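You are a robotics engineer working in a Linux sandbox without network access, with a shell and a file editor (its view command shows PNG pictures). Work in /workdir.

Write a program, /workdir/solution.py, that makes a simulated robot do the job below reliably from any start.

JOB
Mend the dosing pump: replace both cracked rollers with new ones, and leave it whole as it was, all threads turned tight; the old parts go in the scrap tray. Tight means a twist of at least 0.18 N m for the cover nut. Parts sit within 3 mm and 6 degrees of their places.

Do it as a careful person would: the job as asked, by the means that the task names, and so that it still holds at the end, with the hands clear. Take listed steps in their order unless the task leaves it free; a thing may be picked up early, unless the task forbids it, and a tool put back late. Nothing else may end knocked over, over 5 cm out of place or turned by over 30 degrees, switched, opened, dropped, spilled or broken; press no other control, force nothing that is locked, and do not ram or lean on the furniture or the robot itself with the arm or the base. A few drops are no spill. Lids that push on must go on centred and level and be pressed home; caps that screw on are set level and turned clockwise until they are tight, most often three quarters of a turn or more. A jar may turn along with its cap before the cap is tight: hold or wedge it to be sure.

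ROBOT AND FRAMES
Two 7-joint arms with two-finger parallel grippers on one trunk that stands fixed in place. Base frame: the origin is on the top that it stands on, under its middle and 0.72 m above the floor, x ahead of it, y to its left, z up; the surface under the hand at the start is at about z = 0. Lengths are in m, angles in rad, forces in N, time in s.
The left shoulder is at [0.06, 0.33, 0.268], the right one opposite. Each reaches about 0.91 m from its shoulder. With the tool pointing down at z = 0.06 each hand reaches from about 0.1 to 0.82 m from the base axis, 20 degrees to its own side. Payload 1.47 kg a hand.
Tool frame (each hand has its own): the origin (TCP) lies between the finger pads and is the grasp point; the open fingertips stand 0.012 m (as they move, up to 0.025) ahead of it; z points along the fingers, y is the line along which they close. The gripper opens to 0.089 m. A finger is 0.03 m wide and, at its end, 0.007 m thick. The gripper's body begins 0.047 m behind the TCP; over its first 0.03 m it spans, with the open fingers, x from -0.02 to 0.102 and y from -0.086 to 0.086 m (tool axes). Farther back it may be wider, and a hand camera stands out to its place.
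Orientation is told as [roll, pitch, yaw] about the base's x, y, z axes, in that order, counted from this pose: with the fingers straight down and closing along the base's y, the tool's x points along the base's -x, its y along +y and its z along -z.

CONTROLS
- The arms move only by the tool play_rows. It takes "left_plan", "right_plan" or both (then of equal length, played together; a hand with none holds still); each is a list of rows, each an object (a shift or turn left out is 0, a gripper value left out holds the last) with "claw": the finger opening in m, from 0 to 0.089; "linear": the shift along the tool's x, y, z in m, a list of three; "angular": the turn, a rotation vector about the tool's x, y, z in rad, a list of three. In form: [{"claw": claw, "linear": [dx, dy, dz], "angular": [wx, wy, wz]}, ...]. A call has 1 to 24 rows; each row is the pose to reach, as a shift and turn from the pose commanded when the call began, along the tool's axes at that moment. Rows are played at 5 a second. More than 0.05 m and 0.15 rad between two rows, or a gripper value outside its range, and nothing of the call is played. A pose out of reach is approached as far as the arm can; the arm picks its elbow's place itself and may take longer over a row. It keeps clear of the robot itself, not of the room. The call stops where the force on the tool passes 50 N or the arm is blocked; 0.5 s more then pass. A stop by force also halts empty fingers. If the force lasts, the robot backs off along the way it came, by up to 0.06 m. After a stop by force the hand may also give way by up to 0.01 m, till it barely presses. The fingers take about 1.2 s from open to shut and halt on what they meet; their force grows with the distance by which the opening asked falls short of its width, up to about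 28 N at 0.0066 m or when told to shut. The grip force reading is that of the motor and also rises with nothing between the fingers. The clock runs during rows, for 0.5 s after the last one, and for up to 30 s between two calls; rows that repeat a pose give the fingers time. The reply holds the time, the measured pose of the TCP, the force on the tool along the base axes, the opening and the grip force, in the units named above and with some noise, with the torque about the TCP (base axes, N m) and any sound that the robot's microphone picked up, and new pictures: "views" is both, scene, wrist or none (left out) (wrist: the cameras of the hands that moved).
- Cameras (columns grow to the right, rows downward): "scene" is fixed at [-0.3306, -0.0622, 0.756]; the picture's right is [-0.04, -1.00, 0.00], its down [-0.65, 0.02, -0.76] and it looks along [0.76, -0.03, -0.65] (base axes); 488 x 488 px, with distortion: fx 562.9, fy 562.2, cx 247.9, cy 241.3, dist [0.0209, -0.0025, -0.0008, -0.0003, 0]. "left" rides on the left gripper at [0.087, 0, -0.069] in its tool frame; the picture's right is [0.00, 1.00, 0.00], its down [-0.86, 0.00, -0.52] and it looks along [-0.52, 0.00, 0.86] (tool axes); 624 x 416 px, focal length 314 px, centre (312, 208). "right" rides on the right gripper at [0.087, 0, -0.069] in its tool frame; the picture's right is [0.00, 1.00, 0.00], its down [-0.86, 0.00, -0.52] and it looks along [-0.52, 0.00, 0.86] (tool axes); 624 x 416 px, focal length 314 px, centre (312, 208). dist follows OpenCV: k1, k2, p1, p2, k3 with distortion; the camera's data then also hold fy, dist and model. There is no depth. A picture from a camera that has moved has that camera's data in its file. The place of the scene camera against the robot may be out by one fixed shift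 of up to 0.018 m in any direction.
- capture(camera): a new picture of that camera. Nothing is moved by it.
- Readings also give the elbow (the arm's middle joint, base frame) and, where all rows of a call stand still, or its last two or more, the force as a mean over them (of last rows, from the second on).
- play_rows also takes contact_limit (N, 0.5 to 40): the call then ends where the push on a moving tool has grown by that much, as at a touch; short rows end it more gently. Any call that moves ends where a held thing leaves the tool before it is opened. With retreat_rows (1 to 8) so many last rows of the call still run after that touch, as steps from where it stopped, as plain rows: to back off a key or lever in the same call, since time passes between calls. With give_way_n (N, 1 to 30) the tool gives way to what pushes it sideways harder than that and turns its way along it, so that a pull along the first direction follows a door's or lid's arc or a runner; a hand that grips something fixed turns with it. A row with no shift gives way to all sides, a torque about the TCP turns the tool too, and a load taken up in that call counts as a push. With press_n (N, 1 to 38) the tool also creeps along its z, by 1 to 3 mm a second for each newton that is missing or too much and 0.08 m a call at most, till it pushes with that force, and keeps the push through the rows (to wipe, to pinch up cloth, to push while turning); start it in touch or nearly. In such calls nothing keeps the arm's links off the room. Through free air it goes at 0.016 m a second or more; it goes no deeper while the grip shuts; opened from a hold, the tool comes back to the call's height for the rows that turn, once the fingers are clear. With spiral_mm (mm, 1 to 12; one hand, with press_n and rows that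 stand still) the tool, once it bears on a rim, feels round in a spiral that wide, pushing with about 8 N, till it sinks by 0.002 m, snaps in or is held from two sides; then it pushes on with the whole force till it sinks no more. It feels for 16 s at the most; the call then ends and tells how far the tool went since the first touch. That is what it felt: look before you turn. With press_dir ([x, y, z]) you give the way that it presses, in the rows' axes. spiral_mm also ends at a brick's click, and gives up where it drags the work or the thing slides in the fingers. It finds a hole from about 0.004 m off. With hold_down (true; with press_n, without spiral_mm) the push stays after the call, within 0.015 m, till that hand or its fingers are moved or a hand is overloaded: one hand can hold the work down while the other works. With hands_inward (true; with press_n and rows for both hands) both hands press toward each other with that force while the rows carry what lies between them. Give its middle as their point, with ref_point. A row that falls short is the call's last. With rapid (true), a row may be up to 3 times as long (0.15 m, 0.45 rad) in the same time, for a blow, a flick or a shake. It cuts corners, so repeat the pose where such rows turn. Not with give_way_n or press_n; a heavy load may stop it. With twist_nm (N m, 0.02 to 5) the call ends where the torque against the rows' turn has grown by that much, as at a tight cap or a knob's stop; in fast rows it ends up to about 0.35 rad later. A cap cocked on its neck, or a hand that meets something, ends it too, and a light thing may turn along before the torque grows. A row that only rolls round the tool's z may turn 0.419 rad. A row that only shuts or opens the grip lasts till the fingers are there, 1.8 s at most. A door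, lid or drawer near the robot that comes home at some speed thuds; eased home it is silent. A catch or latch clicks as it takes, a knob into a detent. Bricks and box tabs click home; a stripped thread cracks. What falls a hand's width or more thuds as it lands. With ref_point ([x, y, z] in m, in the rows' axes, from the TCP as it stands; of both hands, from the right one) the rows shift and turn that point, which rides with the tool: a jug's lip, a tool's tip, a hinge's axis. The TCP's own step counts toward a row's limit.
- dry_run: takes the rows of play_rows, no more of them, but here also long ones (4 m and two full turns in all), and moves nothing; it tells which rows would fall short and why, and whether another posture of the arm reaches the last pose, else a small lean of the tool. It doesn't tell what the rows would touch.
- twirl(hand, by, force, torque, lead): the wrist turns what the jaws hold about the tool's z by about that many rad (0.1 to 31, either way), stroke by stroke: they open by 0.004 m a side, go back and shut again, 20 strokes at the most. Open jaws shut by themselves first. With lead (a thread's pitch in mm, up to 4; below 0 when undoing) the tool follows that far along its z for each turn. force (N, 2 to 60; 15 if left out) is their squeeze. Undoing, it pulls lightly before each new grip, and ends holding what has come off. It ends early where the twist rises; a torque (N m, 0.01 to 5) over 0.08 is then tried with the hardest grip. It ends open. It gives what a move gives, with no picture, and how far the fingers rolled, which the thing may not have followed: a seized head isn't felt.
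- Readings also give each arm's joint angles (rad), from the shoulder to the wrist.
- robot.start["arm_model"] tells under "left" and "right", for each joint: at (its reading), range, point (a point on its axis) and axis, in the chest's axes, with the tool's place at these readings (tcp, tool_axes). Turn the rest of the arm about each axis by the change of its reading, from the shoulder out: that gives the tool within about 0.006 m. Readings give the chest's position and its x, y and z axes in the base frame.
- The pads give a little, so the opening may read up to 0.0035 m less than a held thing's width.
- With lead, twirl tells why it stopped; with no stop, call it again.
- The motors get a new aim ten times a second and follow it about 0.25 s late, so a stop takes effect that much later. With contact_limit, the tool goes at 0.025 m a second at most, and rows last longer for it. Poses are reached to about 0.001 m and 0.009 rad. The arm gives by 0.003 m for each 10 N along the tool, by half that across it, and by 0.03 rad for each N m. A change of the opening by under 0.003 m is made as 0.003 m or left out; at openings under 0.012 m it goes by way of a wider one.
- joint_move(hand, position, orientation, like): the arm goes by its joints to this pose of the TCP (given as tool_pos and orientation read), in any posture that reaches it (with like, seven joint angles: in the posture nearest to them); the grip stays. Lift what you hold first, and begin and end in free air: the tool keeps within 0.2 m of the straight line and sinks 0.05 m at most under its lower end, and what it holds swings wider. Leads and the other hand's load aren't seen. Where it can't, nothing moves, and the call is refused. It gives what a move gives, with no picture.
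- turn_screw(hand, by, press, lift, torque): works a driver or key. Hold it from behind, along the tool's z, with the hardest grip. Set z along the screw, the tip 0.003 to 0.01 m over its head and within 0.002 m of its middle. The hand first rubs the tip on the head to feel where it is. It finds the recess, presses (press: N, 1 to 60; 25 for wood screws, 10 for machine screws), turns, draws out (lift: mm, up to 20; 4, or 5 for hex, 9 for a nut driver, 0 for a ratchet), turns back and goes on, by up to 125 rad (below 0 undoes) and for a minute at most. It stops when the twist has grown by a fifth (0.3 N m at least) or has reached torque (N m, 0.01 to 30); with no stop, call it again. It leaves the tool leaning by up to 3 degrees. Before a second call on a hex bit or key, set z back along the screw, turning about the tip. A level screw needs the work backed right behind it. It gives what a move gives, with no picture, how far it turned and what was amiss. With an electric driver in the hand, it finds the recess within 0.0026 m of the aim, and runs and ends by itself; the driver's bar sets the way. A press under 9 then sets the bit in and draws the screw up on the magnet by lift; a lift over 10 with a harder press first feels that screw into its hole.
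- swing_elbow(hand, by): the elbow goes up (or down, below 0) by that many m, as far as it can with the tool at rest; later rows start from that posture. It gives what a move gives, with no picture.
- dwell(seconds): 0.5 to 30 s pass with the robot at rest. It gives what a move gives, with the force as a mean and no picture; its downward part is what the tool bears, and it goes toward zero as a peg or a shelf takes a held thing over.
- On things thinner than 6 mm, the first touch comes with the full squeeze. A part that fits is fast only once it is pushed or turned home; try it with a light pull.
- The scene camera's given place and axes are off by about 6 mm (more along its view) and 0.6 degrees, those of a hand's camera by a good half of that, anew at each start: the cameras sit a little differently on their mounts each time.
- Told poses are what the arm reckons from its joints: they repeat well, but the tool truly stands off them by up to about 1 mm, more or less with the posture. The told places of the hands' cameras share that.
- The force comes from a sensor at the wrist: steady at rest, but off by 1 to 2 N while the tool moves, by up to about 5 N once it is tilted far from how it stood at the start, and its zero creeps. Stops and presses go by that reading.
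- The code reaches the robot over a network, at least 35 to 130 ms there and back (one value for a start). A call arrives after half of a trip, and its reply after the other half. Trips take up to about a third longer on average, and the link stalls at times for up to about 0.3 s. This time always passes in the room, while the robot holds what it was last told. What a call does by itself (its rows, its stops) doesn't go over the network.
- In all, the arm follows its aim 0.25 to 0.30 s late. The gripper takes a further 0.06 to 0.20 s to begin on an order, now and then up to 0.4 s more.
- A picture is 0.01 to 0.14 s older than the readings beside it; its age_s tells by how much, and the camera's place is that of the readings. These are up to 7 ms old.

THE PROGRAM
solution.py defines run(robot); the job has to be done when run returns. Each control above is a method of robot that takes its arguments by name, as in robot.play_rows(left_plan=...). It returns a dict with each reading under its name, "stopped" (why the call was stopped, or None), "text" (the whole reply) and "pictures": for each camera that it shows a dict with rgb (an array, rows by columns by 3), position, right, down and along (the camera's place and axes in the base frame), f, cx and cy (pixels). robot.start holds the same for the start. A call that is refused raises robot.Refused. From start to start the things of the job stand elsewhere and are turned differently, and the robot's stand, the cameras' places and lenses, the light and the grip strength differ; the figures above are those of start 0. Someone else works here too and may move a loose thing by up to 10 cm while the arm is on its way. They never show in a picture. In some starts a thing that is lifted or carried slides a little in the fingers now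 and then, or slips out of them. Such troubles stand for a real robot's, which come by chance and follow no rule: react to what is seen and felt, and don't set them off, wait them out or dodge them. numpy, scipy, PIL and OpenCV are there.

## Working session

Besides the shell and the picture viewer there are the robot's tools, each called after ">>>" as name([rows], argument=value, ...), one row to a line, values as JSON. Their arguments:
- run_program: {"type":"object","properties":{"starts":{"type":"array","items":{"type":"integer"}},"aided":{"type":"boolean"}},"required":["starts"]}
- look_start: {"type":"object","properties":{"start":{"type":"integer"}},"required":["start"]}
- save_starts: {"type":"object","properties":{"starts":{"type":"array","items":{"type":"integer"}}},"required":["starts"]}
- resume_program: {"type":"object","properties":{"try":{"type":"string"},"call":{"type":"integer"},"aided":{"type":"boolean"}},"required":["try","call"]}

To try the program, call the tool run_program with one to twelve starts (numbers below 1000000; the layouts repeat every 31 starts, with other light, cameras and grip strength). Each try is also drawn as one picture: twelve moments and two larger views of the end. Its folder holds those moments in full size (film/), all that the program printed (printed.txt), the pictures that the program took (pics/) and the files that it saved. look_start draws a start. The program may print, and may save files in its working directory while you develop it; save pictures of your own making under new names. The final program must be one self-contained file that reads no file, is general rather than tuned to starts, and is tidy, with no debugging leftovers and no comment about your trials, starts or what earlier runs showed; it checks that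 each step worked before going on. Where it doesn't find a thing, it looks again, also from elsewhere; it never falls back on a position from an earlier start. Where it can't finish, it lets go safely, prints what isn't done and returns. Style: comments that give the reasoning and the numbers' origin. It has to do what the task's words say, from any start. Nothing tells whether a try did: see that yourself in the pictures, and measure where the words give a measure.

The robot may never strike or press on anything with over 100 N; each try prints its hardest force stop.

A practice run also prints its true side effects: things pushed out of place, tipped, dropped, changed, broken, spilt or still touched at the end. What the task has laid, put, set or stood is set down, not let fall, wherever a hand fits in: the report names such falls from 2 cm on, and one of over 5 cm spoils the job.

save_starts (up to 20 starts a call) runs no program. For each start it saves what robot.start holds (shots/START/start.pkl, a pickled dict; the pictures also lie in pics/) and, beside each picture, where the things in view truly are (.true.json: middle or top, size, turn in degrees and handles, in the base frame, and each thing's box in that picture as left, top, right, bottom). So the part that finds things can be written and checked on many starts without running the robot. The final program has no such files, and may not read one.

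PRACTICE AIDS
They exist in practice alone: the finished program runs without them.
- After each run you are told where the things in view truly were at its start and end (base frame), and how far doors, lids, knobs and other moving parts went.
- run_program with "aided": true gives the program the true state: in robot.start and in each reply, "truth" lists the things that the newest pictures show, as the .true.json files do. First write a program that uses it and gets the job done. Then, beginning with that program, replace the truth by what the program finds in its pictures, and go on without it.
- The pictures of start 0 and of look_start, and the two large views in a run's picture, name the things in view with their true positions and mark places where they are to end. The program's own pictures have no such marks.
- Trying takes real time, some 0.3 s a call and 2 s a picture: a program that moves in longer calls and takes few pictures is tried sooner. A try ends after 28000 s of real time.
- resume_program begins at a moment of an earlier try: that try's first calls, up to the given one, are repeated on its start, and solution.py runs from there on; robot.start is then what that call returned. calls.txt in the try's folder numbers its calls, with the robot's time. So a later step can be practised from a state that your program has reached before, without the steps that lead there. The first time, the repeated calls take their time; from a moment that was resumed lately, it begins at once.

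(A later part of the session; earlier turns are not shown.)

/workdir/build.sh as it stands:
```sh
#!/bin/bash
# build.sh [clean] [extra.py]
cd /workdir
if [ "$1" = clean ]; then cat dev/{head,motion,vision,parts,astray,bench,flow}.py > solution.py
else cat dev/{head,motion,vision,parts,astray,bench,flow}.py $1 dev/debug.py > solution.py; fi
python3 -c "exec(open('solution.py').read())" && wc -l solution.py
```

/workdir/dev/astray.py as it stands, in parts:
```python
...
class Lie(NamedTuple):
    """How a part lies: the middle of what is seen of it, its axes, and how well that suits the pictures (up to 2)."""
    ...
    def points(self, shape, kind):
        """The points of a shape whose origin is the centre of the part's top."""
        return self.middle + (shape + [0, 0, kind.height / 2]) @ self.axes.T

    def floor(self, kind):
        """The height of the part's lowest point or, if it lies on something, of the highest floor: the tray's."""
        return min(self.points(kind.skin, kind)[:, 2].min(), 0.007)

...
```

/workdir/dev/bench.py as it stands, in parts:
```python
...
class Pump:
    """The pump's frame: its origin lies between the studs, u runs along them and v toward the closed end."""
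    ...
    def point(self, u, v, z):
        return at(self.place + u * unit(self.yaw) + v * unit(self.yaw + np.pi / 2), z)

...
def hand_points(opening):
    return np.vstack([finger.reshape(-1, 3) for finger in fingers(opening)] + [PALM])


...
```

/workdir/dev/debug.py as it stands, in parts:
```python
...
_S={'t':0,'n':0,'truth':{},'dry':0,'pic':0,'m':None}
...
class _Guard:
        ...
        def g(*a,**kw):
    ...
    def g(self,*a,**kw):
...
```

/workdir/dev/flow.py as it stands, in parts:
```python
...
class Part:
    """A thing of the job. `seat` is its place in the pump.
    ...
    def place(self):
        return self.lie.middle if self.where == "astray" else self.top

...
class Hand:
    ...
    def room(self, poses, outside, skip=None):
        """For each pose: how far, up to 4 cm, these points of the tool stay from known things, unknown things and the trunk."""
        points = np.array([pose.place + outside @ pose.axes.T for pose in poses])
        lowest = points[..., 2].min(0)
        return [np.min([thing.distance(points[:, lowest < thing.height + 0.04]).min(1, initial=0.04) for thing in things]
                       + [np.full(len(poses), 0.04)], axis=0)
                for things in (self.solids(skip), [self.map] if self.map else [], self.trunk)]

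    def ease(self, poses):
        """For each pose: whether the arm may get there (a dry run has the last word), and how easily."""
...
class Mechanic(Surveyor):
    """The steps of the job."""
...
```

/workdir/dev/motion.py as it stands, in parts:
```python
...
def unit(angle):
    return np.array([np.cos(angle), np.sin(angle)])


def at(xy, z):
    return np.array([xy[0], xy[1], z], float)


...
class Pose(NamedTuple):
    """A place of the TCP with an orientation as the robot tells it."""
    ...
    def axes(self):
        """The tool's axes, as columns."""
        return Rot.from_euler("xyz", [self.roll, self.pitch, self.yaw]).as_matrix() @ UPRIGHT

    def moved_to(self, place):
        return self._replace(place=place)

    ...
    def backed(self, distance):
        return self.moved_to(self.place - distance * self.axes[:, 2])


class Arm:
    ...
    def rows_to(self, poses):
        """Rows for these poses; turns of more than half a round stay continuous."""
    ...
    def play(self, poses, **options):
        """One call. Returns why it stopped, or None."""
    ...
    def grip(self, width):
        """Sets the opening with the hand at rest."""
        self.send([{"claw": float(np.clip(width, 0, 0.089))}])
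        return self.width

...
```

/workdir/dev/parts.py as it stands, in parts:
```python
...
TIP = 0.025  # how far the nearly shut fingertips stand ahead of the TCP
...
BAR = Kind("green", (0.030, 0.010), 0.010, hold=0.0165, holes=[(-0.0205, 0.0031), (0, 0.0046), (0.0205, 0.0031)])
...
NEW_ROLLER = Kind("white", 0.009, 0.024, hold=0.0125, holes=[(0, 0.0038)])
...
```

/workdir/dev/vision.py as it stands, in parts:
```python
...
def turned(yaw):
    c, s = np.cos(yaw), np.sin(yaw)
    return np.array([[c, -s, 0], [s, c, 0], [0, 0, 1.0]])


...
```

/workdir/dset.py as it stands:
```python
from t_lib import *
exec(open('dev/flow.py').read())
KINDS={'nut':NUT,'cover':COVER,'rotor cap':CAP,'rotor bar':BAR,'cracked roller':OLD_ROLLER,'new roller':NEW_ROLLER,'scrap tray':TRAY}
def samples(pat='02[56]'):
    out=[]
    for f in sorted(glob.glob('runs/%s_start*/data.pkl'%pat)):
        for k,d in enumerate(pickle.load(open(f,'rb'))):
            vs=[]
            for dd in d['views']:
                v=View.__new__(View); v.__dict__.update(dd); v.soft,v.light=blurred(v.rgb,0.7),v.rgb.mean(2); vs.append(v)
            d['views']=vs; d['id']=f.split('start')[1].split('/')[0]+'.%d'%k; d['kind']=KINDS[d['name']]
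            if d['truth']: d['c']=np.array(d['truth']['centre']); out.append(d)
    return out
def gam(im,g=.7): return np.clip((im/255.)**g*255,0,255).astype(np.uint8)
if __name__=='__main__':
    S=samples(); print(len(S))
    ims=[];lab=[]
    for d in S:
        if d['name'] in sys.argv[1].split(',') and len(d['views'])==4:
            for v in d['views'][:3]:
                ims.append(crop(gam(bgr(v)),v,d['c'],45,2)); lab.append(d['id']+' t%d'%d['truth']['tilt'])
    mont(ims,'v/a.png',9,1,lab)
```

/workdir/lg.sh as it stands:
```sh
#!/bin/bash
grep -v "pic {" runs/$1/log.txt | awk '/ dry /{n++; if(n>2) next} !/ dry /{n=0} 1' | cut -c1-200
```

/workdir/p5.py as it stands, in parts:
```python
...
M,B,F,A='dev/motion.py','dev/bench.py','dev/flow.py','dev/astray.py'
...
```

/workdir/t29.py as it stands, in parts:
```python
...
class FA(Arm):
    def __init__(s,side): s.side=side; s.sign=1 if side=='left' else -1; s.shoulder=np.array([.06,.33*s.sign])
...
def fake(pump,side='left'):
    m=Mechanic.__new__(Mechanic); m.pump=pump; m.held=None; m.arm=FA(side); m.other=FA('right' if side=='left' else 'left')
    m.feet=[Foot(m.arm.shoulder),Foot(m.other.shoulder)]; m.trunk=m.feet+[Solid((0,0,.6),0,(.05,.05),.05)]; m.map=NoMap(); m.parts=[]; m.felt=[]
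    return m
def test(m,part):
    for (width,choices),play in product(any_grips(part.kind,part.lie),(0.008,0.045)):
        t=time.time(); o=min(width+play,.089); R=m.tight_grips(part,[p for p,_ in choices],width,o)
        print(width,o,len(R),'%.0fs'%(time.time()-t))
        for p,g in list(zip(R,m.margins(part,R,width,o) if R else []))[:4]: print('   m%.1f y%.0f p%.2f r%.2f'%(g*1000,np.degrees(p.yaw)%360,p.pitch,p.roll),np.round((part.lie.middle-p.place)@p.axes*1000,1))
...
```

```bash
cd /workdir && cat > t38.py <<'E'
from t29 import *
def search(m,part,dirs,L):
    top=part.lie.points(part.kind.skin,part.kind)[:,2].max(); floor=part.lie.floor(part.kind)
    for opening in (0,0.04,0.089):
        hand=hand_points(opening); ends=hand[(hand[:,2]>TIP-1e-4)&(hand[:,1]>-0.01)] if opening else hand[hand[:,2]>TIP-1e-4]
        C=[]
        for yaw,pitch,roll,sg in product(np.radians(range(0,360,15)),(-.6,-.4,-.2,0,.2,.4,.6,.9),(-.6,-.4,-.2,0,.2,.4,.6),(1,-1) if opening else (1,)):
            p=Pose(None,yaw,pitch,roll); E=(ends*[1,sg,1])@p.axes.T; low=E[E[:,2]<E[:,2].min()+1e-4].mean(0)
            for sh in ((0,) if pitch else (0,-.01,.01)):
                q=p.moved_to(at(part.lie.middle,top)-low+sh*p.axes[:,0])
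                if (q.place[2]+hand@q.axes[2]).min()>floor+0.003: C.append((q,sg,sh))
        P=[c[0] for c in C]; ok,sc=m.ease(P); k,u,t=m.room(P,hand,part); g0=np.where(ok,np.minimum(k,t),-1)
        for a in dirs:
            d=at(unit(np.radians(a)),0); idx=np.argsort(-g0)[:150]; g=g0[idx]
            for l in (L/2,L):
                k,u,t=m.room([P[i].moved_to(P[i].place+d*l) for i in idx],hand,part); g=np.minimum(g,np.minimum(k,t))
            print(opening,a,[('%.1f'%(g[j]*1000),round(np.degrees(P[idx[j]].yaw)),*P[idx[j]][2:],*C[idx[j]][1:]) for j in np.argsort(-g)[:4]])
m=fake(Pump((0.162,-0.15),-np.pi/2))
part=Part('new roller',NEW_ROLLER,(0.076,-0.254,0.027),0,'astray'); part.lie=Lie(part.top-[0,0,.012],turned(0.3)); m.parts=[part]
search(m,part,(135,150,165),0.035)
m=fake(Pump((0.26,-0.15),-np.pi/2)); part=Part('bar',BAR,(0.105,-0.272,0.01),0,'astray'); m.parts=[part]
part.lie=Lie(part.top-[0,0,.005],turned(-0.65)); search(m,part,(30,50,70),0.035)
E
timeout 550 python3 t38.py
```

```text
0 135 [('0.4', 240, 0, 0.6, 1, 0.01), ('-1.5', 225, 0, 0.6, 1, 0.01), ('-1.5', 45, 0, -0.6, 1, -0.01), ('-2.8', 195, 0.2, 0.6, 1, 0)]
0 150 [('0.6', 240, 0, 0.6, 1, 0.01), ('-1.5', 225, 0, 0.6, 1, 0.01), ('-1.5', 45, 0, -0.6, 1, -0.01), ('-2.8', 195, 0.2, 0.6, 1, 0)]
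0 165 [('0.6', 240, 0, 0.6, 1, 0.01), ('-1.5', 225, 0, 0.6, 1, 0.01), ('-1.5', 45, 0, -0.6, 1, -0.01), ('-2.8', 195, 0.2, 0.6, 1, 0)]
0.04 135 [('0.5', 60, 0, -0.4, -1, -0.01), ('0.5', 240, 0, 0.4, 1, 0.01), ('0.2', 225, 0, 0.4, 1, 0.01), ('0.2', 45, 0, -0.4, -1, -0.01)]
0.04 150 [('0.5', 60, 0, -0.4, -1, -0.01), ('0.5', 240, 0, 0.4, 1, 0.01), ('0.2', 225, 0, 0.4, 1, 0.01), ('0.2', 45, 0, -0.4, -1, -0.01)]
0.04 165 [('0.5', 60, 0, -0.4, -1, -0.01), ('0.5', 240, 0, 0.4, 1, 0.01), ('0.2', 225, 0, 0.4, 1, 0.01), ('0.2', 45, 0, -0.4, -1, -0.01)]
0.089 135 [('-1.5', 60, 0, -0.2, -1, -0.01), ('-1.5', 240, 0, 0.2, 1, 0.01), ('-4.0', 45, 0, -0.2, -1, -0.01), ('-4.0', 225, 0, 0.2, 1, 0.01)]
0.089 150 [('-1.5', 60, 0, -0.2, -1, -0.01), ('-1.5', 240, 0, 0.2, 1, 0.01), ('-4.0', 45, 0, -0.2, -1, -0.01), ('-4.0', 225, 0, 0.2, 1, 0.01)]
0.089 165 [('-1.5', 60, 0, -0.2, -1, -0.01), ('-1.5', 240, 0, 0.2, 1, 0.01), ('-4.2', 255, 0, 0.2, 1, 0.01), ('-5.4', 225, 0, 0.2, 1, 0.01)]
0 30 [('-2.4', 330, -0.4, -0.6, 1, 0), ('-2.4', 150, 0.4, 0.6, 1, 0), ('-2.5', 150, 0, 0.6, 1, -0.01), ('-2.5', 330, 0, -0.6, 1, 0.01)]
0 50 [('-2.1', 135, -0.2, 0.6, 1, 0), ('-2.1', 315, 0.2, -0.6, 1, 0), ('-2.2', 330, -0.2, -0.6, 1, 0), ('-2.2', 150, 0.2, 0.6, 1, 0)]
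0 70 [('-2.1', 135, -0.2, 0.6, 1, 0), ('-2.1', 315, 0.2, -0.6, 1, 0), ('-2.2', 330, -0.2, -0.6, 1, 0), ('-2.2', 150, 0.2, 0.6, 1, 0)]
0.04 30 [('-6.0', 0, 0.9, 0.2, -1, 0), ('-6.1', 105, 0.9, -0.2, 1, 0), ('-6.3', 120, 0.9, 0, 1, 0), ('-6.7', 135, 0.9, 0.2, 1, 0)]
0.04 50 [('-6.0', 0, 0.9, 0.2, -1, 0), ('-6.1', 105, 0.9, -0.2, 1, 0), ('-6.3', 120, 0.9, 0, 1, 0), ('-6.7', 135, 0.9, 0.2, 1, 0)]
0.04 70 [('-6.0', 0, 0.9, 0.2, -1, 0), ('-6.1', 105, 0.9, -0.2, 1, 0), ('-6.2', 345, 0.9, 0, -1, 0), ('-6.3', 120, 0.9, 0, 1, 0)]
0.089 30 [('-6.1', 0, 0.9, 0.2, -1, 0), ('-7.6', 15, 0.9, 0.2, -1, 0), ('-8.4', 15, 0.9, 0.4, -1, 0), ('-8.5', 0, 0.9, -0.6, 1, 0)]
0.089 50 [('-6.0', 0, 0.9, 0.2, -1, 0), ('-7.6', 15, 0.9, 0.2, -1, 0), ('-8.4', 15, 0.9, 0.4, -1, 0), ('-9.3', 0, 0.9, -0.6, 1, 0)]
0.089 70 [('-6.0', 0, 0.9, 0.2, -1, 0), ('-7.6', 15, 0.9, 0.2, -1, 0), ('-8.4', 105, 0.9, 0.6, -1, 0), ('-8.4', 15, 0.9, 0.4, -1, 0)]
```

```bash
cd /workdir && cat > t39.py <<'E'
from t29 import *
m=fake(Pump((0.162,-0.15),-np.pi/2))
part=Part('new roller',NEW_ROLLER,(0.076,-0.254,0.027),0,'astray'); part.lie=Lie(part.top-[0,0,.012],turned(0.3)); m.parts=[part]
d=np.random.default_rng(1); H=hand_points(.024)
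def mk(x): p=Pose(None,*x[:3]); return p.moved_to(part.top-[0,0,x[3]]-p.axes@[x[4],x[5],TIP])
def ev(X):
    P=[mk(x) for x in X]; k,u,t=m.room(P,H,part); ok,_=m.ease(P)
    spine=part.top-np.linspace(0,.024,25)[:,None]*[0,0,1]; loc=np.array([(spine-p.place)@p.axes for p in P])
    ov=np.minimum(TIP-loc[...,2],0.015-np.abs(loc[...,0])).max(1)
    # room between the open fingers and the roller
    body=part.top+NEW_ROLLER.skin; play=[]
    for p in P:
        b=(body-p.place)@p.axes; b=b[(b[:,2]<TIP)&(np.abs(b[:,0])<.016)]; play.append(.012-np.abs(b[:,1]).max(initial=0))
    fl=np.array([(p.place[2]+H@p.axes[2]).min() for p in P])-0.003
    return np.column_stack([k,t,ov,play,np.where(ok,fl,-1)])
sc=lambda E:(E-[.001,-.005,.002,.001,.001]).min(1)
X=np.column_stack([d.uniform(0,6.28,1500),d.uniform(-.7,1,1500),d.uniform(-.2,.2,1500),d.uniform(.003,.015,1500),d.uniform(-.012,.012,1500),np.zeros(1500)])
E=ev(X); X=X[np.argsort(-sc(E))[:300]]; E=ev(X)
for it in range(110):
    Y=X+d.normal(0,1,X.shape)*[.08,.05,.04,.002,.002,.0005]*d.uniform(.2,1.5,(len(X),1)); Y[:,2]=np.clip(Y[:,2],-.2,.2); F=ev(Y)
    acc=np.minimum(sc(F),0.001)>=np.minimum(sc(E),0.001); X[acc],E[acc]=Y[acc],F[acc]
ok=sc(E)>0; X,E=X[ok],E[ok]; print(len(X))
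print(np.histogram(np.degrees(X[:,0])%360,bins=range(0,361,15))[0])
open('dev/cand.txt','w').write('CAND='+repr([[*np.round(mk(x).place,5).tolist(),*np.round(x[:3],4).tolist(),*np.round(e*1000,1).tolist()] for x,e in zip(X,E)])+'\n')
E
timeout 570 python3 t39.py; cat > dev/e12.tmp <<'E'
def run(robot):
    import pickle
    m=Mechanic.__new__(Mechanic); _S['m']=m
    robot.start.setdefault('arm_model',{s:{'point':[[0.06,0.33*k,0]]} for s,k in (('left',1),('right',-1))})
    Mechanic.__init__(m,robot); arm=m.arm; out=[]
    arm.grip(0.024)
    for c in CAND:
        p=Pose(np.array(c[:3]),*c[3:6])
        out.append((c,robot.dry_run(left_plan=arm.rows_to([p.backed(0.15),p.backed(0.045),p.backed(0.02),p]))['text']))
    pickle.dump(out,open('keep.pkl','wb'))
GUARD_N,GUARD_S=700,800
E
cat dev/cand.txt dev/e12.tmp > dev/e12.py; ./build.sh dev/e12.py
```

```text
73
[ 0  0  0  0  0  0  0  0  0  1  0  0  0  0  0 23  4 26  0 10  9  0  0  0]
2165 solution.py
```

>>> resume_program(try="037_start207", call=248, aided=true)

```text
start 207: the program ran to its end; ended at 466 s after 74 calls; force stops 0; side effects: none; picture: runs/039_start207/film.png
truly, at the start (base frame, m): pump tube middle [0.16, -0.15, 0.063], turned -90.0 degrees; roller middle [0.19, 0.07, 0.015], turned -36.0 degrees; rotor bar middle [0.172, -0.15, 0.082], turned -90.0 degrees; pump cover middle [0.162, -0.15, 0.088], turned -90.0 degrees; rotor cap middle [0.172, -0.15, 0.094], turned -90.0 degrees; cover nut middle [0.162, -0.088, 0.118], turned -90.0 degrees; cover nut middle [0.162, -0.212, 0.118], turned -90.0 degrees; cracked roller middle [0.172, -0.129, 0.065], turned -90.0 degrees; cracked roller middle [0.172, -0.171, 0.065], turned -90.0 degrees; scrap top [0.142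, 0.184, 0.007], turned 72.0 degrees; leaflet middle [0.495, -0.02, 0.133], turned -100.0 degrees
truly, at the end (base frame, m): pump tube middle [0.16, -0.15, 0.063], turned -90.0 degrees; roller middle [0.076, -0.254, 0.015], turned -103.0 degrees; roller middle [0.172, -0.129, 0.065], turned -42.0 degrees; rotor bar middle [0.285, -0.025, 0.008], turned -90.0 degrees; pump cover middle [0.325, 0.436, 0.037], turned 0.0 degrees; rotor cap middle [0.22, -0.021, 0.01], turned -80.0 degrees; cover nut middle [0.16, 0.004, 0.012], turned -28.0 degrees; cover nut middle [0.296, -0.115, 0.012], turned 42.0 degrees; cracked roller middle [0.163, 0.178, 0.019], turned -102.0 degrees; cracked roller middle [0.153, 0.149, 0.019], turned -120.0 degrees; scrap top [0.142, 0.184, 0.007], turned 72.0 degrees; scrap screen middle [0.248, -0.442, 0.017], turned 1.0 degrees; wash arm middle [0.093, -0.56, 0.016], turned -90.0 degrees; rinse arm middle [0.157, -0.565, 0.014], turned -90.0 degrees; scrap tray middle [0.142, 0.184, 0.018], turned 72.0 degrees; scrap screen middle [0.25, -0.603, 0.017], turned -1.0 degrees

calls 74 dry 73 robot 462 s wall 20 s
```

```bash
cd /workdir && cat > t40.py <<'E'
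from t29 import *
import pickle
for c,t in sorted(pickle.load(open(sys.argv[1],'rb')),key=lambda x:x[0][3]%(2*np.pi)):
    mm=re.search(r'short: (rows? [\d, ]+).*short by ([\d.]+)',t)
    print('y%.0f p%.2f r%.2f z%.0f'%(np.degrees(c[3])%360,c[4],c[5],c[2]*1000),'known %.1f trunk %.1f ov %.1f play %.1f'%tuple(c[6:10]),'OK' if not mm else mm.groups())
E
python3 t40.py runs/039_start207/keep.pkl
```

```text
y140 p0.70 r0.02 z35 known 1.0 trunk -4.5 ov 2.3 play 1.1 ('row 1, 2, 4 ', '0.027')
y227 p-0.20 r0.20 z45 known 2.7 trunk -3.6 ov 3.8 play 2.9 ('row 3, 4 ', '0.006')
y228 p-0.31 r0.20 z37 known 1.8 trunk -2.0 ov 7.2 play 1.5 ('row 3, 4 ', '0.009')
y229 p-0.38 r0.18 z40 known 1.4 trunk -3.9 ov 8.3 play 1.3 ('row 3, 4 ', '0.008')
y230 p-0.30 r0.15 z45 known 3.0 trunk -2.1 ov 3.8 play 2.8 ('row 3, 4 ', '0.008')
y231 p-0.38 r0.14 z43 known 2.0 trunk -0.0 ov 3.7 play 2.3 ('row 4 ', '0.019')
y231 p-0.29 r0.15 z43 known 3.1 trunk -2.2 ov 5.5 play 2.3 ('row 3, 4 ', '0.006')
y231 p-0.34 r0.12 z36 known 2.1 trunk -0.8 ov 7.7 play 1.1 ('row 3, 4 ', '0.009')
y232 p-0.25 r0.15 z45 known 4.7 trunk -3.8 ov 3.7 play 2.3 ('row 4 ', '0.02')
y232 p-0.29 r0.16 z45 known 2.7 trunk -1.0 ov 3.5 play 2.3 ('row 3, 4 ', '0.004')
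y232 p-0.32 r0.18 z44 known 2.0 trunk 2.0 ov 3.2 play 2.6 ('row 4 ', '0.015')
y233 p-0.34 r0.09 z40 known 1.6 trunk -2.4 ov 7.8 play 1.4 ('row 3, 4 ', '0.01')
y233 p-0.36 r0.09 z44 known 2.2 trunk -2.4 ov 4.6 play 2.4 ('row 3, 4 ', '0.009')
y234 p-0.37 r0.11 z41 known 2.1 trunk 0.3 ov 5.4 play 2.4 ('row 4 ', '0.022')
y234 p-0.34 r0.07 z37 known 2.1 trunk -1.8 ov 6.5 play 1.5 ('row 3, 4 ', '0.007')
y234 p-0.35 r0.07 z37 known 1.8 trunk -2.7 ov 7.7 play 2.0 ('row 3, 4 ', '0.013')
y234 p-0.34 r0.09 z40 known 2.3 trunk -1.6 ov 6.5 play 1.4 ('row 3, 4 ', '0.008')
y235 p-0.39 r0.06 z40 known 2.1 trunk -3.7 ov 9.2 play 1.4 ('row 3, 4 ', '0.016')
y235 p-0.35 r0.03 z42 known 2.2 trunk -3.1 ov 6.1 play 1.5 ('row 3, 4 ', '0.011')
y236 p-0.44 r0.01 z42 known 1.4 trunk -4.2 ov 6.7 play 2.2 ('row 3, 4 ', '0.012')
y237 p-0.32 r0.02 z41 known 3.2 trunk -2.5 ov 4.8 play 2.8 ('row 4 ', '0.021')
y237 p-0.28 r0.09 z44 known 2.5 trunk -4.0 ov 3.6 play 2.6 ('row 4 ', '0.015')
y238 p-0.32 r0.03 z42 known 2.7 trunk -2.9 ov 5.0 play 1.5 ('row 3, 4 ', '0.003')
y238 p-0.41 r-0.02 z45 known 1.7 trunk -2.5 ov 2.8 play 1.6 ('row 3, 4 ', '0.006')
y242 p-0.27 r0.18 z46 known 2.3 trunk -4.6 ov 2.5 play 2.1 ('row 4 ', '0.02')
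y244 p-0.30 r-0.13 z44 known 2.3 trunk -2.7 ov 3.8 play 2.4 ('row 4 ', '0.016')
y244 p-0.35 r-0.15 z44 known 2.0 trunk -3.3 ov 4.6 play 2.7 ('row 3, 4 ', '0.012')
y245 p-0.30 r-0.15 z43 known 2.1 trunk -3.5 ov 4.9 play 2.8 ('row 4 ', '0.019')
y257 p-0.43 r0.17 z40 known 1.9 trunk -3.1 ov 9.9 play 2.0 ('row 3, 4 ', '0.007')
y258 p-0.41 r0.15 z47 known 2.2 trunk -3.0 ov 3.1 play 2.6 ('row 3, 4 ', '0.009')
y258 p-0.42 r0.15 z45 known 1.4 trunk -2.9 ov 4.6 play 1.4 ('row 3, 4 ', '0.004')
y258 p-0.36 r0.18 z46 known 2.7 trunk -3.0 ov 4.2 play 2.7 ('row 4 ', '0.023')
y259 p-0.38 r0.10 z44 known 2.0 trunk -3.9 ov 6.7 play 2.0 ('row 3, 4 ', '0.009')
y260 p-0.39 r0.19 z45 known 2.5 trunk -3.9 ov 5.5 play 2.1 ('row 3, 4 ', '0.006')
y261 p-0.42 r0.14 z48 known 1.8 trunk -4.2 ov 2.3 play 2.1 ('row 4 ', '0.02')
y261 p-0.44 r0.08 z43 known 1.5 trunk -4.4 ov 7.5 play 1.9 ('row 3, 4 ', '0.005')
y261 p-0.36 r0.18 z45 known 3.4 trunk -4.6 ov 5.6 play 1.5 ('row 3, 4 ', '0.011')
y261 p-0.43 r0.12 z36 known 1.4 trunk -4.5 ov 13.8 play 1.1 ('row 3, 4 ', '0.014')
y261 p-0.42 r0.08 z47 known 2.0 trunk -3.8 ov 2.9 play 2.5 ('row 4 ', '0.02')
y261 p-0.41 r0.07 z36 known 2.0 trunk -4.2 ov 14.1 play 2.1 ('row 3, 4 ', '0.015')
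y261 p-0.38 r0.04 z47 known 2.5 trunk -4.4 ov 3.7 play 1.8 ('row 3, 4 ', '0.006')
y262 p-0.35 r0.08 z47 known 2.2 trunk -3.4 ov 3.6 play 2.8 ('row 4 ', '0.02')
y262 p-0.40 r0.15 z46 known 2.2 trunk -3.8 ov 4.4 play 2.8 ('row 4 ', '0.02')
y262 p-0.34 r0.07 z46 known 1.8 trunk -4.1 ov 4.4 play 2.7 ('row 4 ', '0.02')
y263 p-0.37 r0.06 z47 known 2.9 trunk -4.0 ov 4.0 play 2.5 ('row 3, 4 ', '0.003')
y264 p-0.38 r-0.01 z44 known 2.0 trunk -3.8 ov 7.1 play 1.9 ('row 3, 4 ', '0.006')
y264 p-0.37 r0.01 z45 known 2.0 trunk -4.2 ov 5.9 play 2.9 ('row 3, 4 ', '0.005')
y264 p-0.38 r0.08 z42 known 1.9 trunk -3.8 ov 8.5 play 2.4 ('row 3, 4 ', '0.006')
y264 p-0.36 r0.20 z44 known 2.1 trunk -4.1 ov 6.3 play 1.9 ('row 2, 3, 4 ', '0.051')
y264 p-0.38 r0.03 z47 known 2.3 trunk -4.1 ov 3.5 play 1.9 ('row 4 ', '0.02')
y265 p-0.36 r0.01 z47 known 2.3 trunk -3.4 ov 3.6 play 2.3 ('row 4 ', '0.02')
y265 p-0.38 r-0.06 z43 known 1.4 trunk -4.3 ov 8.1 play 1.1 ('row 3, 4 ', '0.006')
y268 p-0.37 r-0.09 z46 known 1.3 trunk -4.8 ov 4.8 play 2.6 ('row 4 ', '0.022')
y268 p-0.38 r-0.06 z48 known 1.2 trunk -4.6 ov 2.5 play 1.4 ('row 4 ', '0.018')
y293 p-0.44 r0.20 z41 known 1.9 trunk -2.8 ov 3.4 play 2.0 ('row 1, 2, 3, 4 ', '0.031')
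y294 p-0.47 r0.18 z41 known 1.5 trunk -4.0 ov 3.5 play 1.6 ('row 1, 2, 3, 4 ', '0.033')
y295 p-0.53 r0.20 z41 known 1.2 trunk -4.7 ov 3.4 play 2.2 ('row 1, 2, 3, 4 ', '0.041')
y296 p-0.50 r0.20 z40 known 1.8 trunk -2.1 ov 2.8 play 2.6 ('row 1, 2, 3, 4 ', '0.042')
y297 p-0.43 r0.17 z42 known 1.8 trunk -4.1 ov 3.3 play 2.3 ('row 1, 2, 3, 4 ', '0.027')
y298 p-0.52 r0.19 z37 known 2.0 trunk -3.8 ov 4.4 play 1.6 ('row 1, 2, 3, 4 ', '0.045')
y299 p-0.52 r0.19 z39 known 2.5 trunk -3.9 ov 3.7 play 2.4 ('row 1, 2, 3, 4 ', '0.045')
y299 p-0.59 r0.18 z38 known 2.8 trunk -3.2 ov 2.8 play 1.7 ('row 1, 2, 3, 4 ', '0.048')
y299 p-0.48 r0.20 z38 known 2.1 trunk -3.9 ov 3.6 play 2.5 ('row 1, 2, 3, 4 ', '0.041')
y299 p-0.45 r0.20 z40 known 3.0 trunk -4.2 ov 3.1 play 1.8 ('row 1, 2, 3, 4 ', '0.036')
y300 p-0.56 r0.20 z38 known 1.9 trunk -3.1 ov 3.6 play 2.2 ('row 1, 2, 3, 4 ', '0.05')
y302 p-0.48 r0.13 z40 known 2.4 trunk -4.2 ov 2.6 play 1.6 ('row 1, 2, 3, 4 ', '0.036')
y302 p-0.64 r0.13 z36 known 2.1 trunk -3.5 ov 2.9 play 1.8 ('row 1, 2, 3, 4 ', '0.051')
y303 p-0.55 r0.18 z37 known 3.5 trunk -3.7 ov 2.3 play 1.3 ('row 1, 2, 3, 4 ', '0.053')
y304 p-0.66 r0.19 z37 known 1.8 trunk -3.4 ov 2.7 play 1.9 ('row 1, 2, 3, 4 ', '0.061')
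y305 p-0.63 r0.13 z35 known 1.9 trunk -4.4 ov 3.5 play 2.3 ('row 1, 2, 3, 4 ', '0.053')
y306 p-0.63 r0.06 z38 known 2.0 trunk -4.5 ov 2.6 play 1.5 ('row 1, 2, 3, 4 ', '0.049')
y306 p-0.46 r0.11 z36 known 1.5 trunk -4.9 ov 2.3 play 1.3 ('row 1, 2, 3, 4 ', '0.032')
y307 p-0.58 r0.04 z39 known 1.6 trunk -4.3 ov 2.3 play 1.9 ('row 1, 2, 3, 4 ', '0.042')
```

```bash
cd /workdir && ./lg.sh 036_start238 | head -60; grep "park ->" runs/037_start238/log.txt runs/037_start207/log.txt runs/028_start238/log.txt | head
```

```text
[0 0s] prise_out new roller
[3 384s]   approach -> ([230.0, -254.0, 300.0], 0, 0.45, 0.0, 'room', [40.0, 40.0, 40.0], 'q', [1.3, 0.7, -0.4, 0.8, 0.6, 1.8, -2.1])
[4 384s]   recognise -> (True, [75.1, -253.9, 27.0], 'err [-0.9, 0.1, 0.0] tilt 0 dyaw -77')
[4 384s]   tight_grips -> ((0.018), (0.026), 2, [1.7, 1.5])
m1.7 y237 p-0.35 r0.00 [-8.8  1.6 29.8] palm r 64
m1.5 y236 p-0.37 r-0.00 [-5.6  2.3 33.6] palm r 65
[7 423s]   approach -> ([113.0, -194.0, 181.0], -123, (-0.35), (0.0), 'room', [35.0, 40.0, 40.0], 'q', [2.4, 0.2, -1.0, 2.2, 0.6, 0.7, 2.0])
[9 425s]    swing_elbow [2.365, 0.166, -0.991, 2.152, 0.595, 0.721, 1.963]
[9 425s]    swing_elbow {'hand': 'left', 'by': 0.15} None ['left hand out of reach, approached as far as the arm can: row 1'] p [113.0, -194.4, 179.7] F [0.8, 0.6, 0.0] w 0.026
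[11 428s]   approach -> ([84.0, -238.0, 40.0], -123, (-0.35), (0.0), 'room', [-0.0, 40.0, 2.0], 'q', [2.2, 0.5, -0.7, 2.1, 1.0, 0.6, 1.7])
[12 430s]   lower -> (0.3, 'F', [0.9, 0.4, -0.3])
[13 432s]   close_on -> ([-11.9, 0.0, 18.8], 'err [-0.9, 0.1, 0.0] tilt 0 dyaw -77', 0.0177)
runs/037_start238/log.txt:[8 14s]   park -> ('right', [329.0, -598.4, 429.8], [2.114, 0.283, -2.948, 1.744, 0.052, 1.672, -0.052])
runs/037_start207/log.txt:[8 14s]   park -> ('right', [328.2, -599.0, 429.4], [2.107, 0.284, -2.948, 1.745, 0.056, 1.672, -0.054])
runs/037_start207/log.txt:[280 471s]   park -> ('left', [97.1, -192.8, 345.0], [1.435, 0.038, 0.009, 1.702, 0.138, 1.267, 2.321])
runs/037_start207/log.txt:[287 505s]   park -> ('right', [328.0, -598.9, 429.7], [2.063, 0.286, -2.913, 1.744, 0.066, 1.674, -0.07])
runs/037_start207/log.txt:[327 581s]   park -> ('left', [96.9, -192.5, 347.2], [1.37, 0.037, 0.075, 1.698, 0.136, 1.271, 2.332])
runs/037_start207/log.txt:[334 614s]   park -> ('right', [328.7, -598.8, 430.1], [2.1, 0.279, -2.939, 1.74, 0.058, 1.677, -0.054])
runs/037_start207/log.txt:[373 692s]   park -> ('left', [71.1, -227.0, 89.2], [1.506, 0.351, 0.016, 2.087, 0.298, 0.501, 2.306])
runs/037_start207/log.txt:[380 726s]   park -> ('right', [328.9, -598.6, 430.0], [2.086, 0.281, -2.927, 1.74, 0.059, 1.677, -0.054])
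runs/037_start207/log.txt:[460 799s]   park -> ('left', [71.1, -227.0, 89.2], [1.506, 0.351, 0.016, 2.087, 0.298, 0.501, 2.306])
runs/037_start207/log.txt:[467 832s]   park -> ('right', [328.7, -598.8, 429.8], [2.072, 0.281, -2.918, 1.74, 0.063, 1.677, -0.063])
```

```bash
cd /workdir && cat > t41.py <<'E'
from t29 import *
import pickle
D=pickle.load(open('runs/039_start207/keep.pkl','rb'))
for c,t in D[:12]: print(t[:420]); print()
E
python3 t41.py; ls runs/036_start238/pics runs/036_start238/film
```

```text
left hand would fall short: row 4 (row 4: the arm would meet the robot's body; short by 0.016 m and 0.0 rad; no clear posture reaches the last pose from here)

left hand would fall short: row 3, 4 (row 3: the arm would meet the robot's body; short by 0.015 m and 0.0 rad; no clear posture reaches the last pose from here)

left hand would fall short: row 3, 4 (row 3: the arm would meet the robot's body; short by 0.006 m and 0.0 rad; no clear posture reaches the last pose from here)

left hand would fall short: row 3, 4 (row 3: the arm would meet the robot's body; short by 0.016 m and 0.0 rad; no clear posture reaches the last pose from here)

left hand would fall short: row 1, 2, 3, 4 (row 1: the arm would meet the robot's body; short by 0.033 m and 0.454 rad; no clear posture reaches the last pose from here)

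left hand would fall short: row 4 (row 4: the arm would meet the robot's body; short by 0.021 m and 0.0 rad; no clear posture reaches the last pose from here)

left hand would fall short: row 1, 2, 3, 4 (row 1: the arm would meet the robot's body; short by 0.049 m and 0.646 rad; no clear posture reaches the last pose from here)

left hand would fall short: row 1, 2, 3, 4 (row 1: the arm would meet the robot's body; short by 0.051 m and 0.628 rad; another posture of the arm reaches the last pose)

left hand would fall short: row 4 (row 4: the arm would meet the robot's body; short by 0.02 m and 0.0 rad; no clear posture reaches the last pose from here)

left hand would fall short: row 4 (row 4: the arm would meet the robot's body; short by 0.022 m and 0.0 rad; no clear posture reaches the last pose from here)

left hand would fall short: row 3, 4 (row 3: the arm would meet the robot's body; short by 0.006 m and 0.0 rad; no clear posture reaches the last pose from here)

left hand would fall short: row 3, 4 (row 3: the arm would meet the robot's body; short by 0.005 m and 0.0 rad; no clear posture reaches the last pose from here)

runs/036_start238/film:
00_378s.png
01_378s.png
02_414s.png
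03_414s.png
04_414s.png
05_414s.png
06_437s.png
07_437s.png
08_437s.png
09_437s.png
10_437s.png
11_437s.png

runs/036_start238/pics:
246_left.json
246_left.png
250_left.json
250_left.png
262_left.json
262_left.png
265_left.json
265_left.png
```

```bash
cd /workdir && cat > dev/e13.py <<'E'
def run(robot):
    m=Mechanic.__new__(Mechanic); _S['m']=m
    robot.start.setdefault('arm_model',{s:{'point':[[0.06,0.33*k,0]]} for s,k in (('left',1),('right',-1))})
    Mechanic.__init__(m,robot); arm=m.arm; out=[]
    arm.grip(0.026); L=[str(arm.joints)+str(m.other.joints)]
    base=Pose(np.array([.084,-.238,.040]),np.radians(237),-.35)
    def short(p,n):
        ps=[p.backed(0.15)]+[p.backed(b) for b in np.linspace(0.045,0,n)]
        t=robot.dry_run(left_plan=arm.rows_to(ps))['text']; mm=re.search(r'short: rows? (\d+).*short by ([\d.]+)',t)
        if not mm: return '  ok'
        k=int(mm.group(1)); return '%4.0f'%(1000*(np.linalg.norm(ps[k-1].place-p.place)+float(mm.group(2))))
    for n in (2,16):
        for dy in (6,3,0,-3):
            L.append('n%d dy%2d '%(n,dy)+' '.join(short(base.moved_to(base.place+[dx/1000,dy/1000,0]),n) for dx in (-9,-6,-3,0,3,6,9)))
    open('scan.txt','w').write('\n'.join(L)+'\n')
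GUARD_N,GUARD_S=700,800
E
./build.sh dev/e13.py
```

```text
2169 solution.py
```

>>> resume_program(try="037_start207", call=227, aided=true)

```text
start 207: the program ran to its end; ended at 421 s after 57 calls; force stops 0; side effects: none; picture: runs/040_start207/film.png
truly, at the start (base frame, m): pump tube middle [0.16, -0.15, 0.063], turned -90.0 degrees; roller middle [0.19, 0.07, 0.015], turned -36.0 degrees; rotor bar middle [0.172, -0.15, 0.082], turned -90.0 degrees; pump cover middle [0.162, -0.15, 0.088], turned -90.0 degrees; rotor cap middle [0.172, -0.15, 0.094], turned -90.0 degrees; cover nut middle [0.162, -0.088, 0.118], turned -90.0 degrees; cover nut middle [0.162, -0.212, 0.118], turned -90.0 degrees; cracked roller middle [0.172, -0.129, 0.065], turned -90.0 degrees; cracked roller middle [0.172, -0.171, 0.065], turned -90.0 degrees; scrap top [0.142, 0.184, 0.007], turned 72.0 degrees; leaflet middle [0.495, -0.02, 0.133], turned -100.0 degrees
truly, at the end (base frame, m): pump tube middle [0.16, -0.15, 0.063], turned -90.0 degrees; roller middle [0.076, -0.254, 0.015], turned -103.0 degrees; roller middle [0.172, -0.129, 0.065], turned -42.0 degrees; pump cover middle [0.325, 0.436, 0.037], turned 0.0 degrees; cracked roller middle [0.163, 0.178, 0.019], turned -102.0 degrees; cracked roller middle [0.153, 0.149, 0.019], turned -120.0 degrees; scrap top [0.142, 0.184, 0.007], turned 72.0 degrees; scrap screen middle [0.248, -0.442, 0.017], turned 1.0 degrees; wash arm middle [0.093, -0.56, 0.016], turned -90.0 degrees; rinse arm middle [0.157, -0.565, 0.014], turned -90.0 degrees; scrap tray middle [0.142, 0.184, 0.018], turned 72.0 degrees; scrap screen middle [0.25, -0.603, 0.017], turned -1.0 degrees; leaflet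 middle [0.495, -0.02, 0.133], turned -100.0 degrees

calls 57 dry 56 robot 418 s wall 10 s
```

>>> resume_program(try="037_start238", call=226, aided=true)

```text
start 238: the program ran to its end; ended at 443 s after 57 calls; force stops 0; side effects: none; picture: runs/041_start238/film.png
truly, at the start (base frame, m): pump tube middle [0.16, -0.15, 0.063], turned -90.0 degrees; roller middle [0.076, -0.254, 0.015], turned -103.0 degrees; roller middle [0.19, 0.07, 0.015], turned -36.0 degrees; rotor bar middle [0.172, -0.15, 0.082], turned -90.0 degrees; pump cover middle [0.162, -0.15, 0.088], turned -90.0 degrees; rotor cap middle [0.172, -0.15, 0.094], turned -90.0 degrees; cover nut middle [0.162, -0.088, 0.118], turned -90.0 degrees; cover nut middle [0.162, -0.212, 0.118], turned -90.0 degrees; scrap top [0.142, 0.184, 0.007], turned 72.0 degrees; leaflet middle [0.495, -0.02, 0.133], turned -100.0 degrees; scrap screen middle [0.248, -0.442, 0.017], turned 1.0 degrees; scrap screen middle [0.25, -0.603, 0.017], turned -1.0 degrees; scrap tray middle [0.142, 0.184, 0.018], turned 72.0 degrees
truly, at the end (base frame, m): pump tube middle [0.16, -0.15, 0.063], turned -90.0 degrees; roller middle [0.076, -0.254, 0.015], turned -103.0 degrees; roller middle [0.172, -0.13, 0.065], turned -45.0 degrees; pump cover middle [0.325, 0.435, 0.037], turned 0.0 degrees; cover nut middle [0.159, 0.004, 0.012], turned -27.0 degrees; cover nut middle [0.285, -0.255, 0.012], turned -72.0 degrees; scrap screen middle [0.248, -0.442, 0.017], turned 1.0 degrees; wash arm middle [0.093, -0.56, 0.016], turned -90.0 degrees; rinse arm middle [0.157, -0.565, 0.014], turned -90.0 degrees; scrap tray middle [0.142, 0.184, 0.018], turned 72.0 degrees; scrap screen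 middle [0.25, -0.603, 0.017], turned -1.0 degrees; leaflet middle [0.495, -0.02, 0.133], turned -100.0 degrees

calls 57 dry 56 robot 437 s wall 10 s
```

```bash
cd /workdir && cat runs/040_start207/scan.txt runs/041_start238/scan.txt
```

```text
[ 2.192  0.106 -0.81   2.168  0.517  0.691  2.026][ 2.079  0.286 -2.923  1.745  0.063  1.672 -0.063]
n2 dy 6   ok   ok   ok   ok   ok   ok   ok
n2 dy 3   ok   ok   ok   ok   ok   ok   ok
n2 dy 0   18   17   15   ok   ok   ok   ok
n2 dy-3   28   27   24   22   21   18   15
n16 dy 6   ok   ok   ok   ok   ok   ok   ok
n16 dy 3   ok   ok   ok   ok   ok   ok   ok
n16 dy 0   17   16   15   ok   ok   ok   ok
n16 dy-3   27   26   24   22   20   18   15
[ 2.323  0.188 -0.935  2.103  0.541  0.801  1.906][ 2.082  0.286 -2.923  1.745  0.059  1.672 -0.059]
n2 dy 6   ok   ok   ok   ok   ok   ok   ok
n2 dy 3   ok   ok   ok   ok   ok   ok   ok
n2 dy 0   20   18   17   14   ok   ok   ok
n2 dy-3   28   27   25   24   22   20   17
n16 dy 6   ok   ok   ok   ok   ok   ok   ok
n16 dy 3   ok   ok   ok   ok   ok   ok   ok
n16 dy 0   19   18   16   15   12   ok   ok
n16 dy-3   29   27   26   24   21   19   16
```

```bash
cd /workdir && cat > t42.py <<'E'
from t29 import *
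def margins2(self, part, poses, width, opening):
    return np.minimum(mg(self,part,poses,width,opening), np.min([np.min(self.room(poses, hand_points(o)[::2], part)[::2],axis=0) for o in (width,(width+opening)/2)],axis=0) if opening>width+.01 else 1)
mg=Mechanic.margins; Mechanic.margins=margins2
k=int(sys.argv[1])
part=Part('new roller',NEW_ROLLER,(0.076,-0.254,0.027),0,'astray')
if k<3:
  m=fake(Pump((0.162,-0.15),-np.pi/2)); m.parts=[part]
  part.lie=Lie(np.array([[0.076,-0.254,0.015],[.135,-.25,.015],[.11,-.245,.015]][k]),turned(0.3))
else:
  m=fake(Pump((0.26,-0.15),-np.pi/2)); m.parts=[part,Part('new roller',NEW_ROLLER,m.pump.point(-.0205,.01,.077),0,'pump')]
  part.lie=Lie(m.pump.point(*[(.008,-.025,.063),(0.0,.030,.063),(.02,-.015,.063)][k-3]),np.eye(3))
test(m,part)
E
nproc; for k in 0 1 2 3 4 5; do (python3 t42.py $k > o_$k.txt 2>&1 &) ; done; sleep 200; tail -n 20 o_?.txt
```

```text
2
==> o_0.txt <==

==> o_1.txt <==

==> o_2.txt <==

==> o_3.txt <==

==> o_4.txt <==

==> o_5.txt <==
```

```bash
cd /workdir && sleep 240; tail -n 20 o_?.txt
```

```text
==> o_0.txt <==
0.018 0.026 2 143s
   m1.8 y236 p-0.37 r-0.00 [-5.9  2.2 30.7]
   m1.6 y238 p-0.36 r0.00 [-5.4 -0.1 34.6]
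0.018 0.063 0 168s

==> o_1.txt <==
0.018 0.026 15 135s
   m2.0 y334 p0.42 r0.00 [ 6.5  1.9 33.6]
   m2.0 y333 p0.38 r0.00 [ 8.4  2.  34. ]
   m2.0 y151 p-0.50 r0.00 [-2.5 -1.9 33.3]
   m1.9 y331 p0.51 r0.00 [ 0.9  2.1 33.3]
0.018 0.063 15 163s
   m5.0 y261 p-0.06 r-0.00 [  5.4 -17.2  31.9]
   m4.8 y261 p-0.05 r-0.00 [  4.8 -17.7  29.9]
   m4.5 y84 p0.03 r-0.00 [-3.2 17.5 32.5]
   m4.5 y260 p-0.05 r-0.00 [  4.8 -16.4  28.4]

==> o_2.txt <==
0.018 0.026 0 126s
0.018 0.063 0 174s

==> o_3.txt <==
0.018 0.026 15 106s
   m2.8 y167 p0.30 r0.00 [-12.7   1.2  33.7]
   m2.6 y342 p-0.69 r-0.00 [18.2 -1.1 31.5]
   m2.6 y12 p0.48 r-0.00 [-14.2  -1.4  32.9]
   m2.6 y355 p-0.05 r-0.00 [ 7.3 -1.4 34.4]
0.018 0.063 15 148s
   m1.7 y270 p0.19 r-0.00 [-13.4  20.7  27.8]
   m1.7 y90 p-0.48 r0.00 [ 12.4 -20.7  30.9]
   m1.7 y270 p0.11 r0.00 [-9.4 20.8 23.9]
   m1.7 y270 p-0.23 r0.00 [-2.7 20.7 31.6]

==> o_4.txt <==
0.018 0.026 15 92s
   m2.6 y347 p-0.13 r0.00 [12.5  1.3 34.2]
   m2.5 y172 p0.01 r0.00 [-5.1 -1.  34.5]
   m2.5 y1 p-0.01 r-0.00 [ 8.2 -0.4 34.4]
   m2.5 y195 p0.02 r-0.00 [-12.5  -0.4  34.4]
0.018 0.063 15 151s
   m2.5 y346 p-0.00 r-0.00 [  9.9 -15.7  34.5]
   m2.4 y314 p0.00 r0.00 [ 12.  -19.   34.5]
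   m2.4 y94 p0.01 r-0.00 [ -9.3 -19.8  34.5]
   m2.4 y156 p0.01 r-0.00 [-11.4  17.4  34.6]

==> o_5.txt <==
0.018 0.026 6 85s
   m2.1 y171 p0.03 r-0.00 [ 2.7 -1.5 34.6]
   m2.0 y188 p0.05 r-0.00 [-3.2  2.  34.7]
   m1.8 y132 p-0.33 r0.00 [14.8 -1.6 34.5]
   m1.7 y40 p0.31 r0.00 [-13.6  -0.5  34.6]
0.018 0.063 15 161s
   m2.5 y349 p0.00 r-0.00 [-3.  19.3 34.5]
   m2.4 y348 p0.00 r0.00 [-4.5 18.1 34.6]
   m2.3 y168 p0.01 r0.00 [  2.4 -19.6  34.5]
   m2.3 y68 p0.01 r-0.00 [ 6.9 20.  34.5]
```

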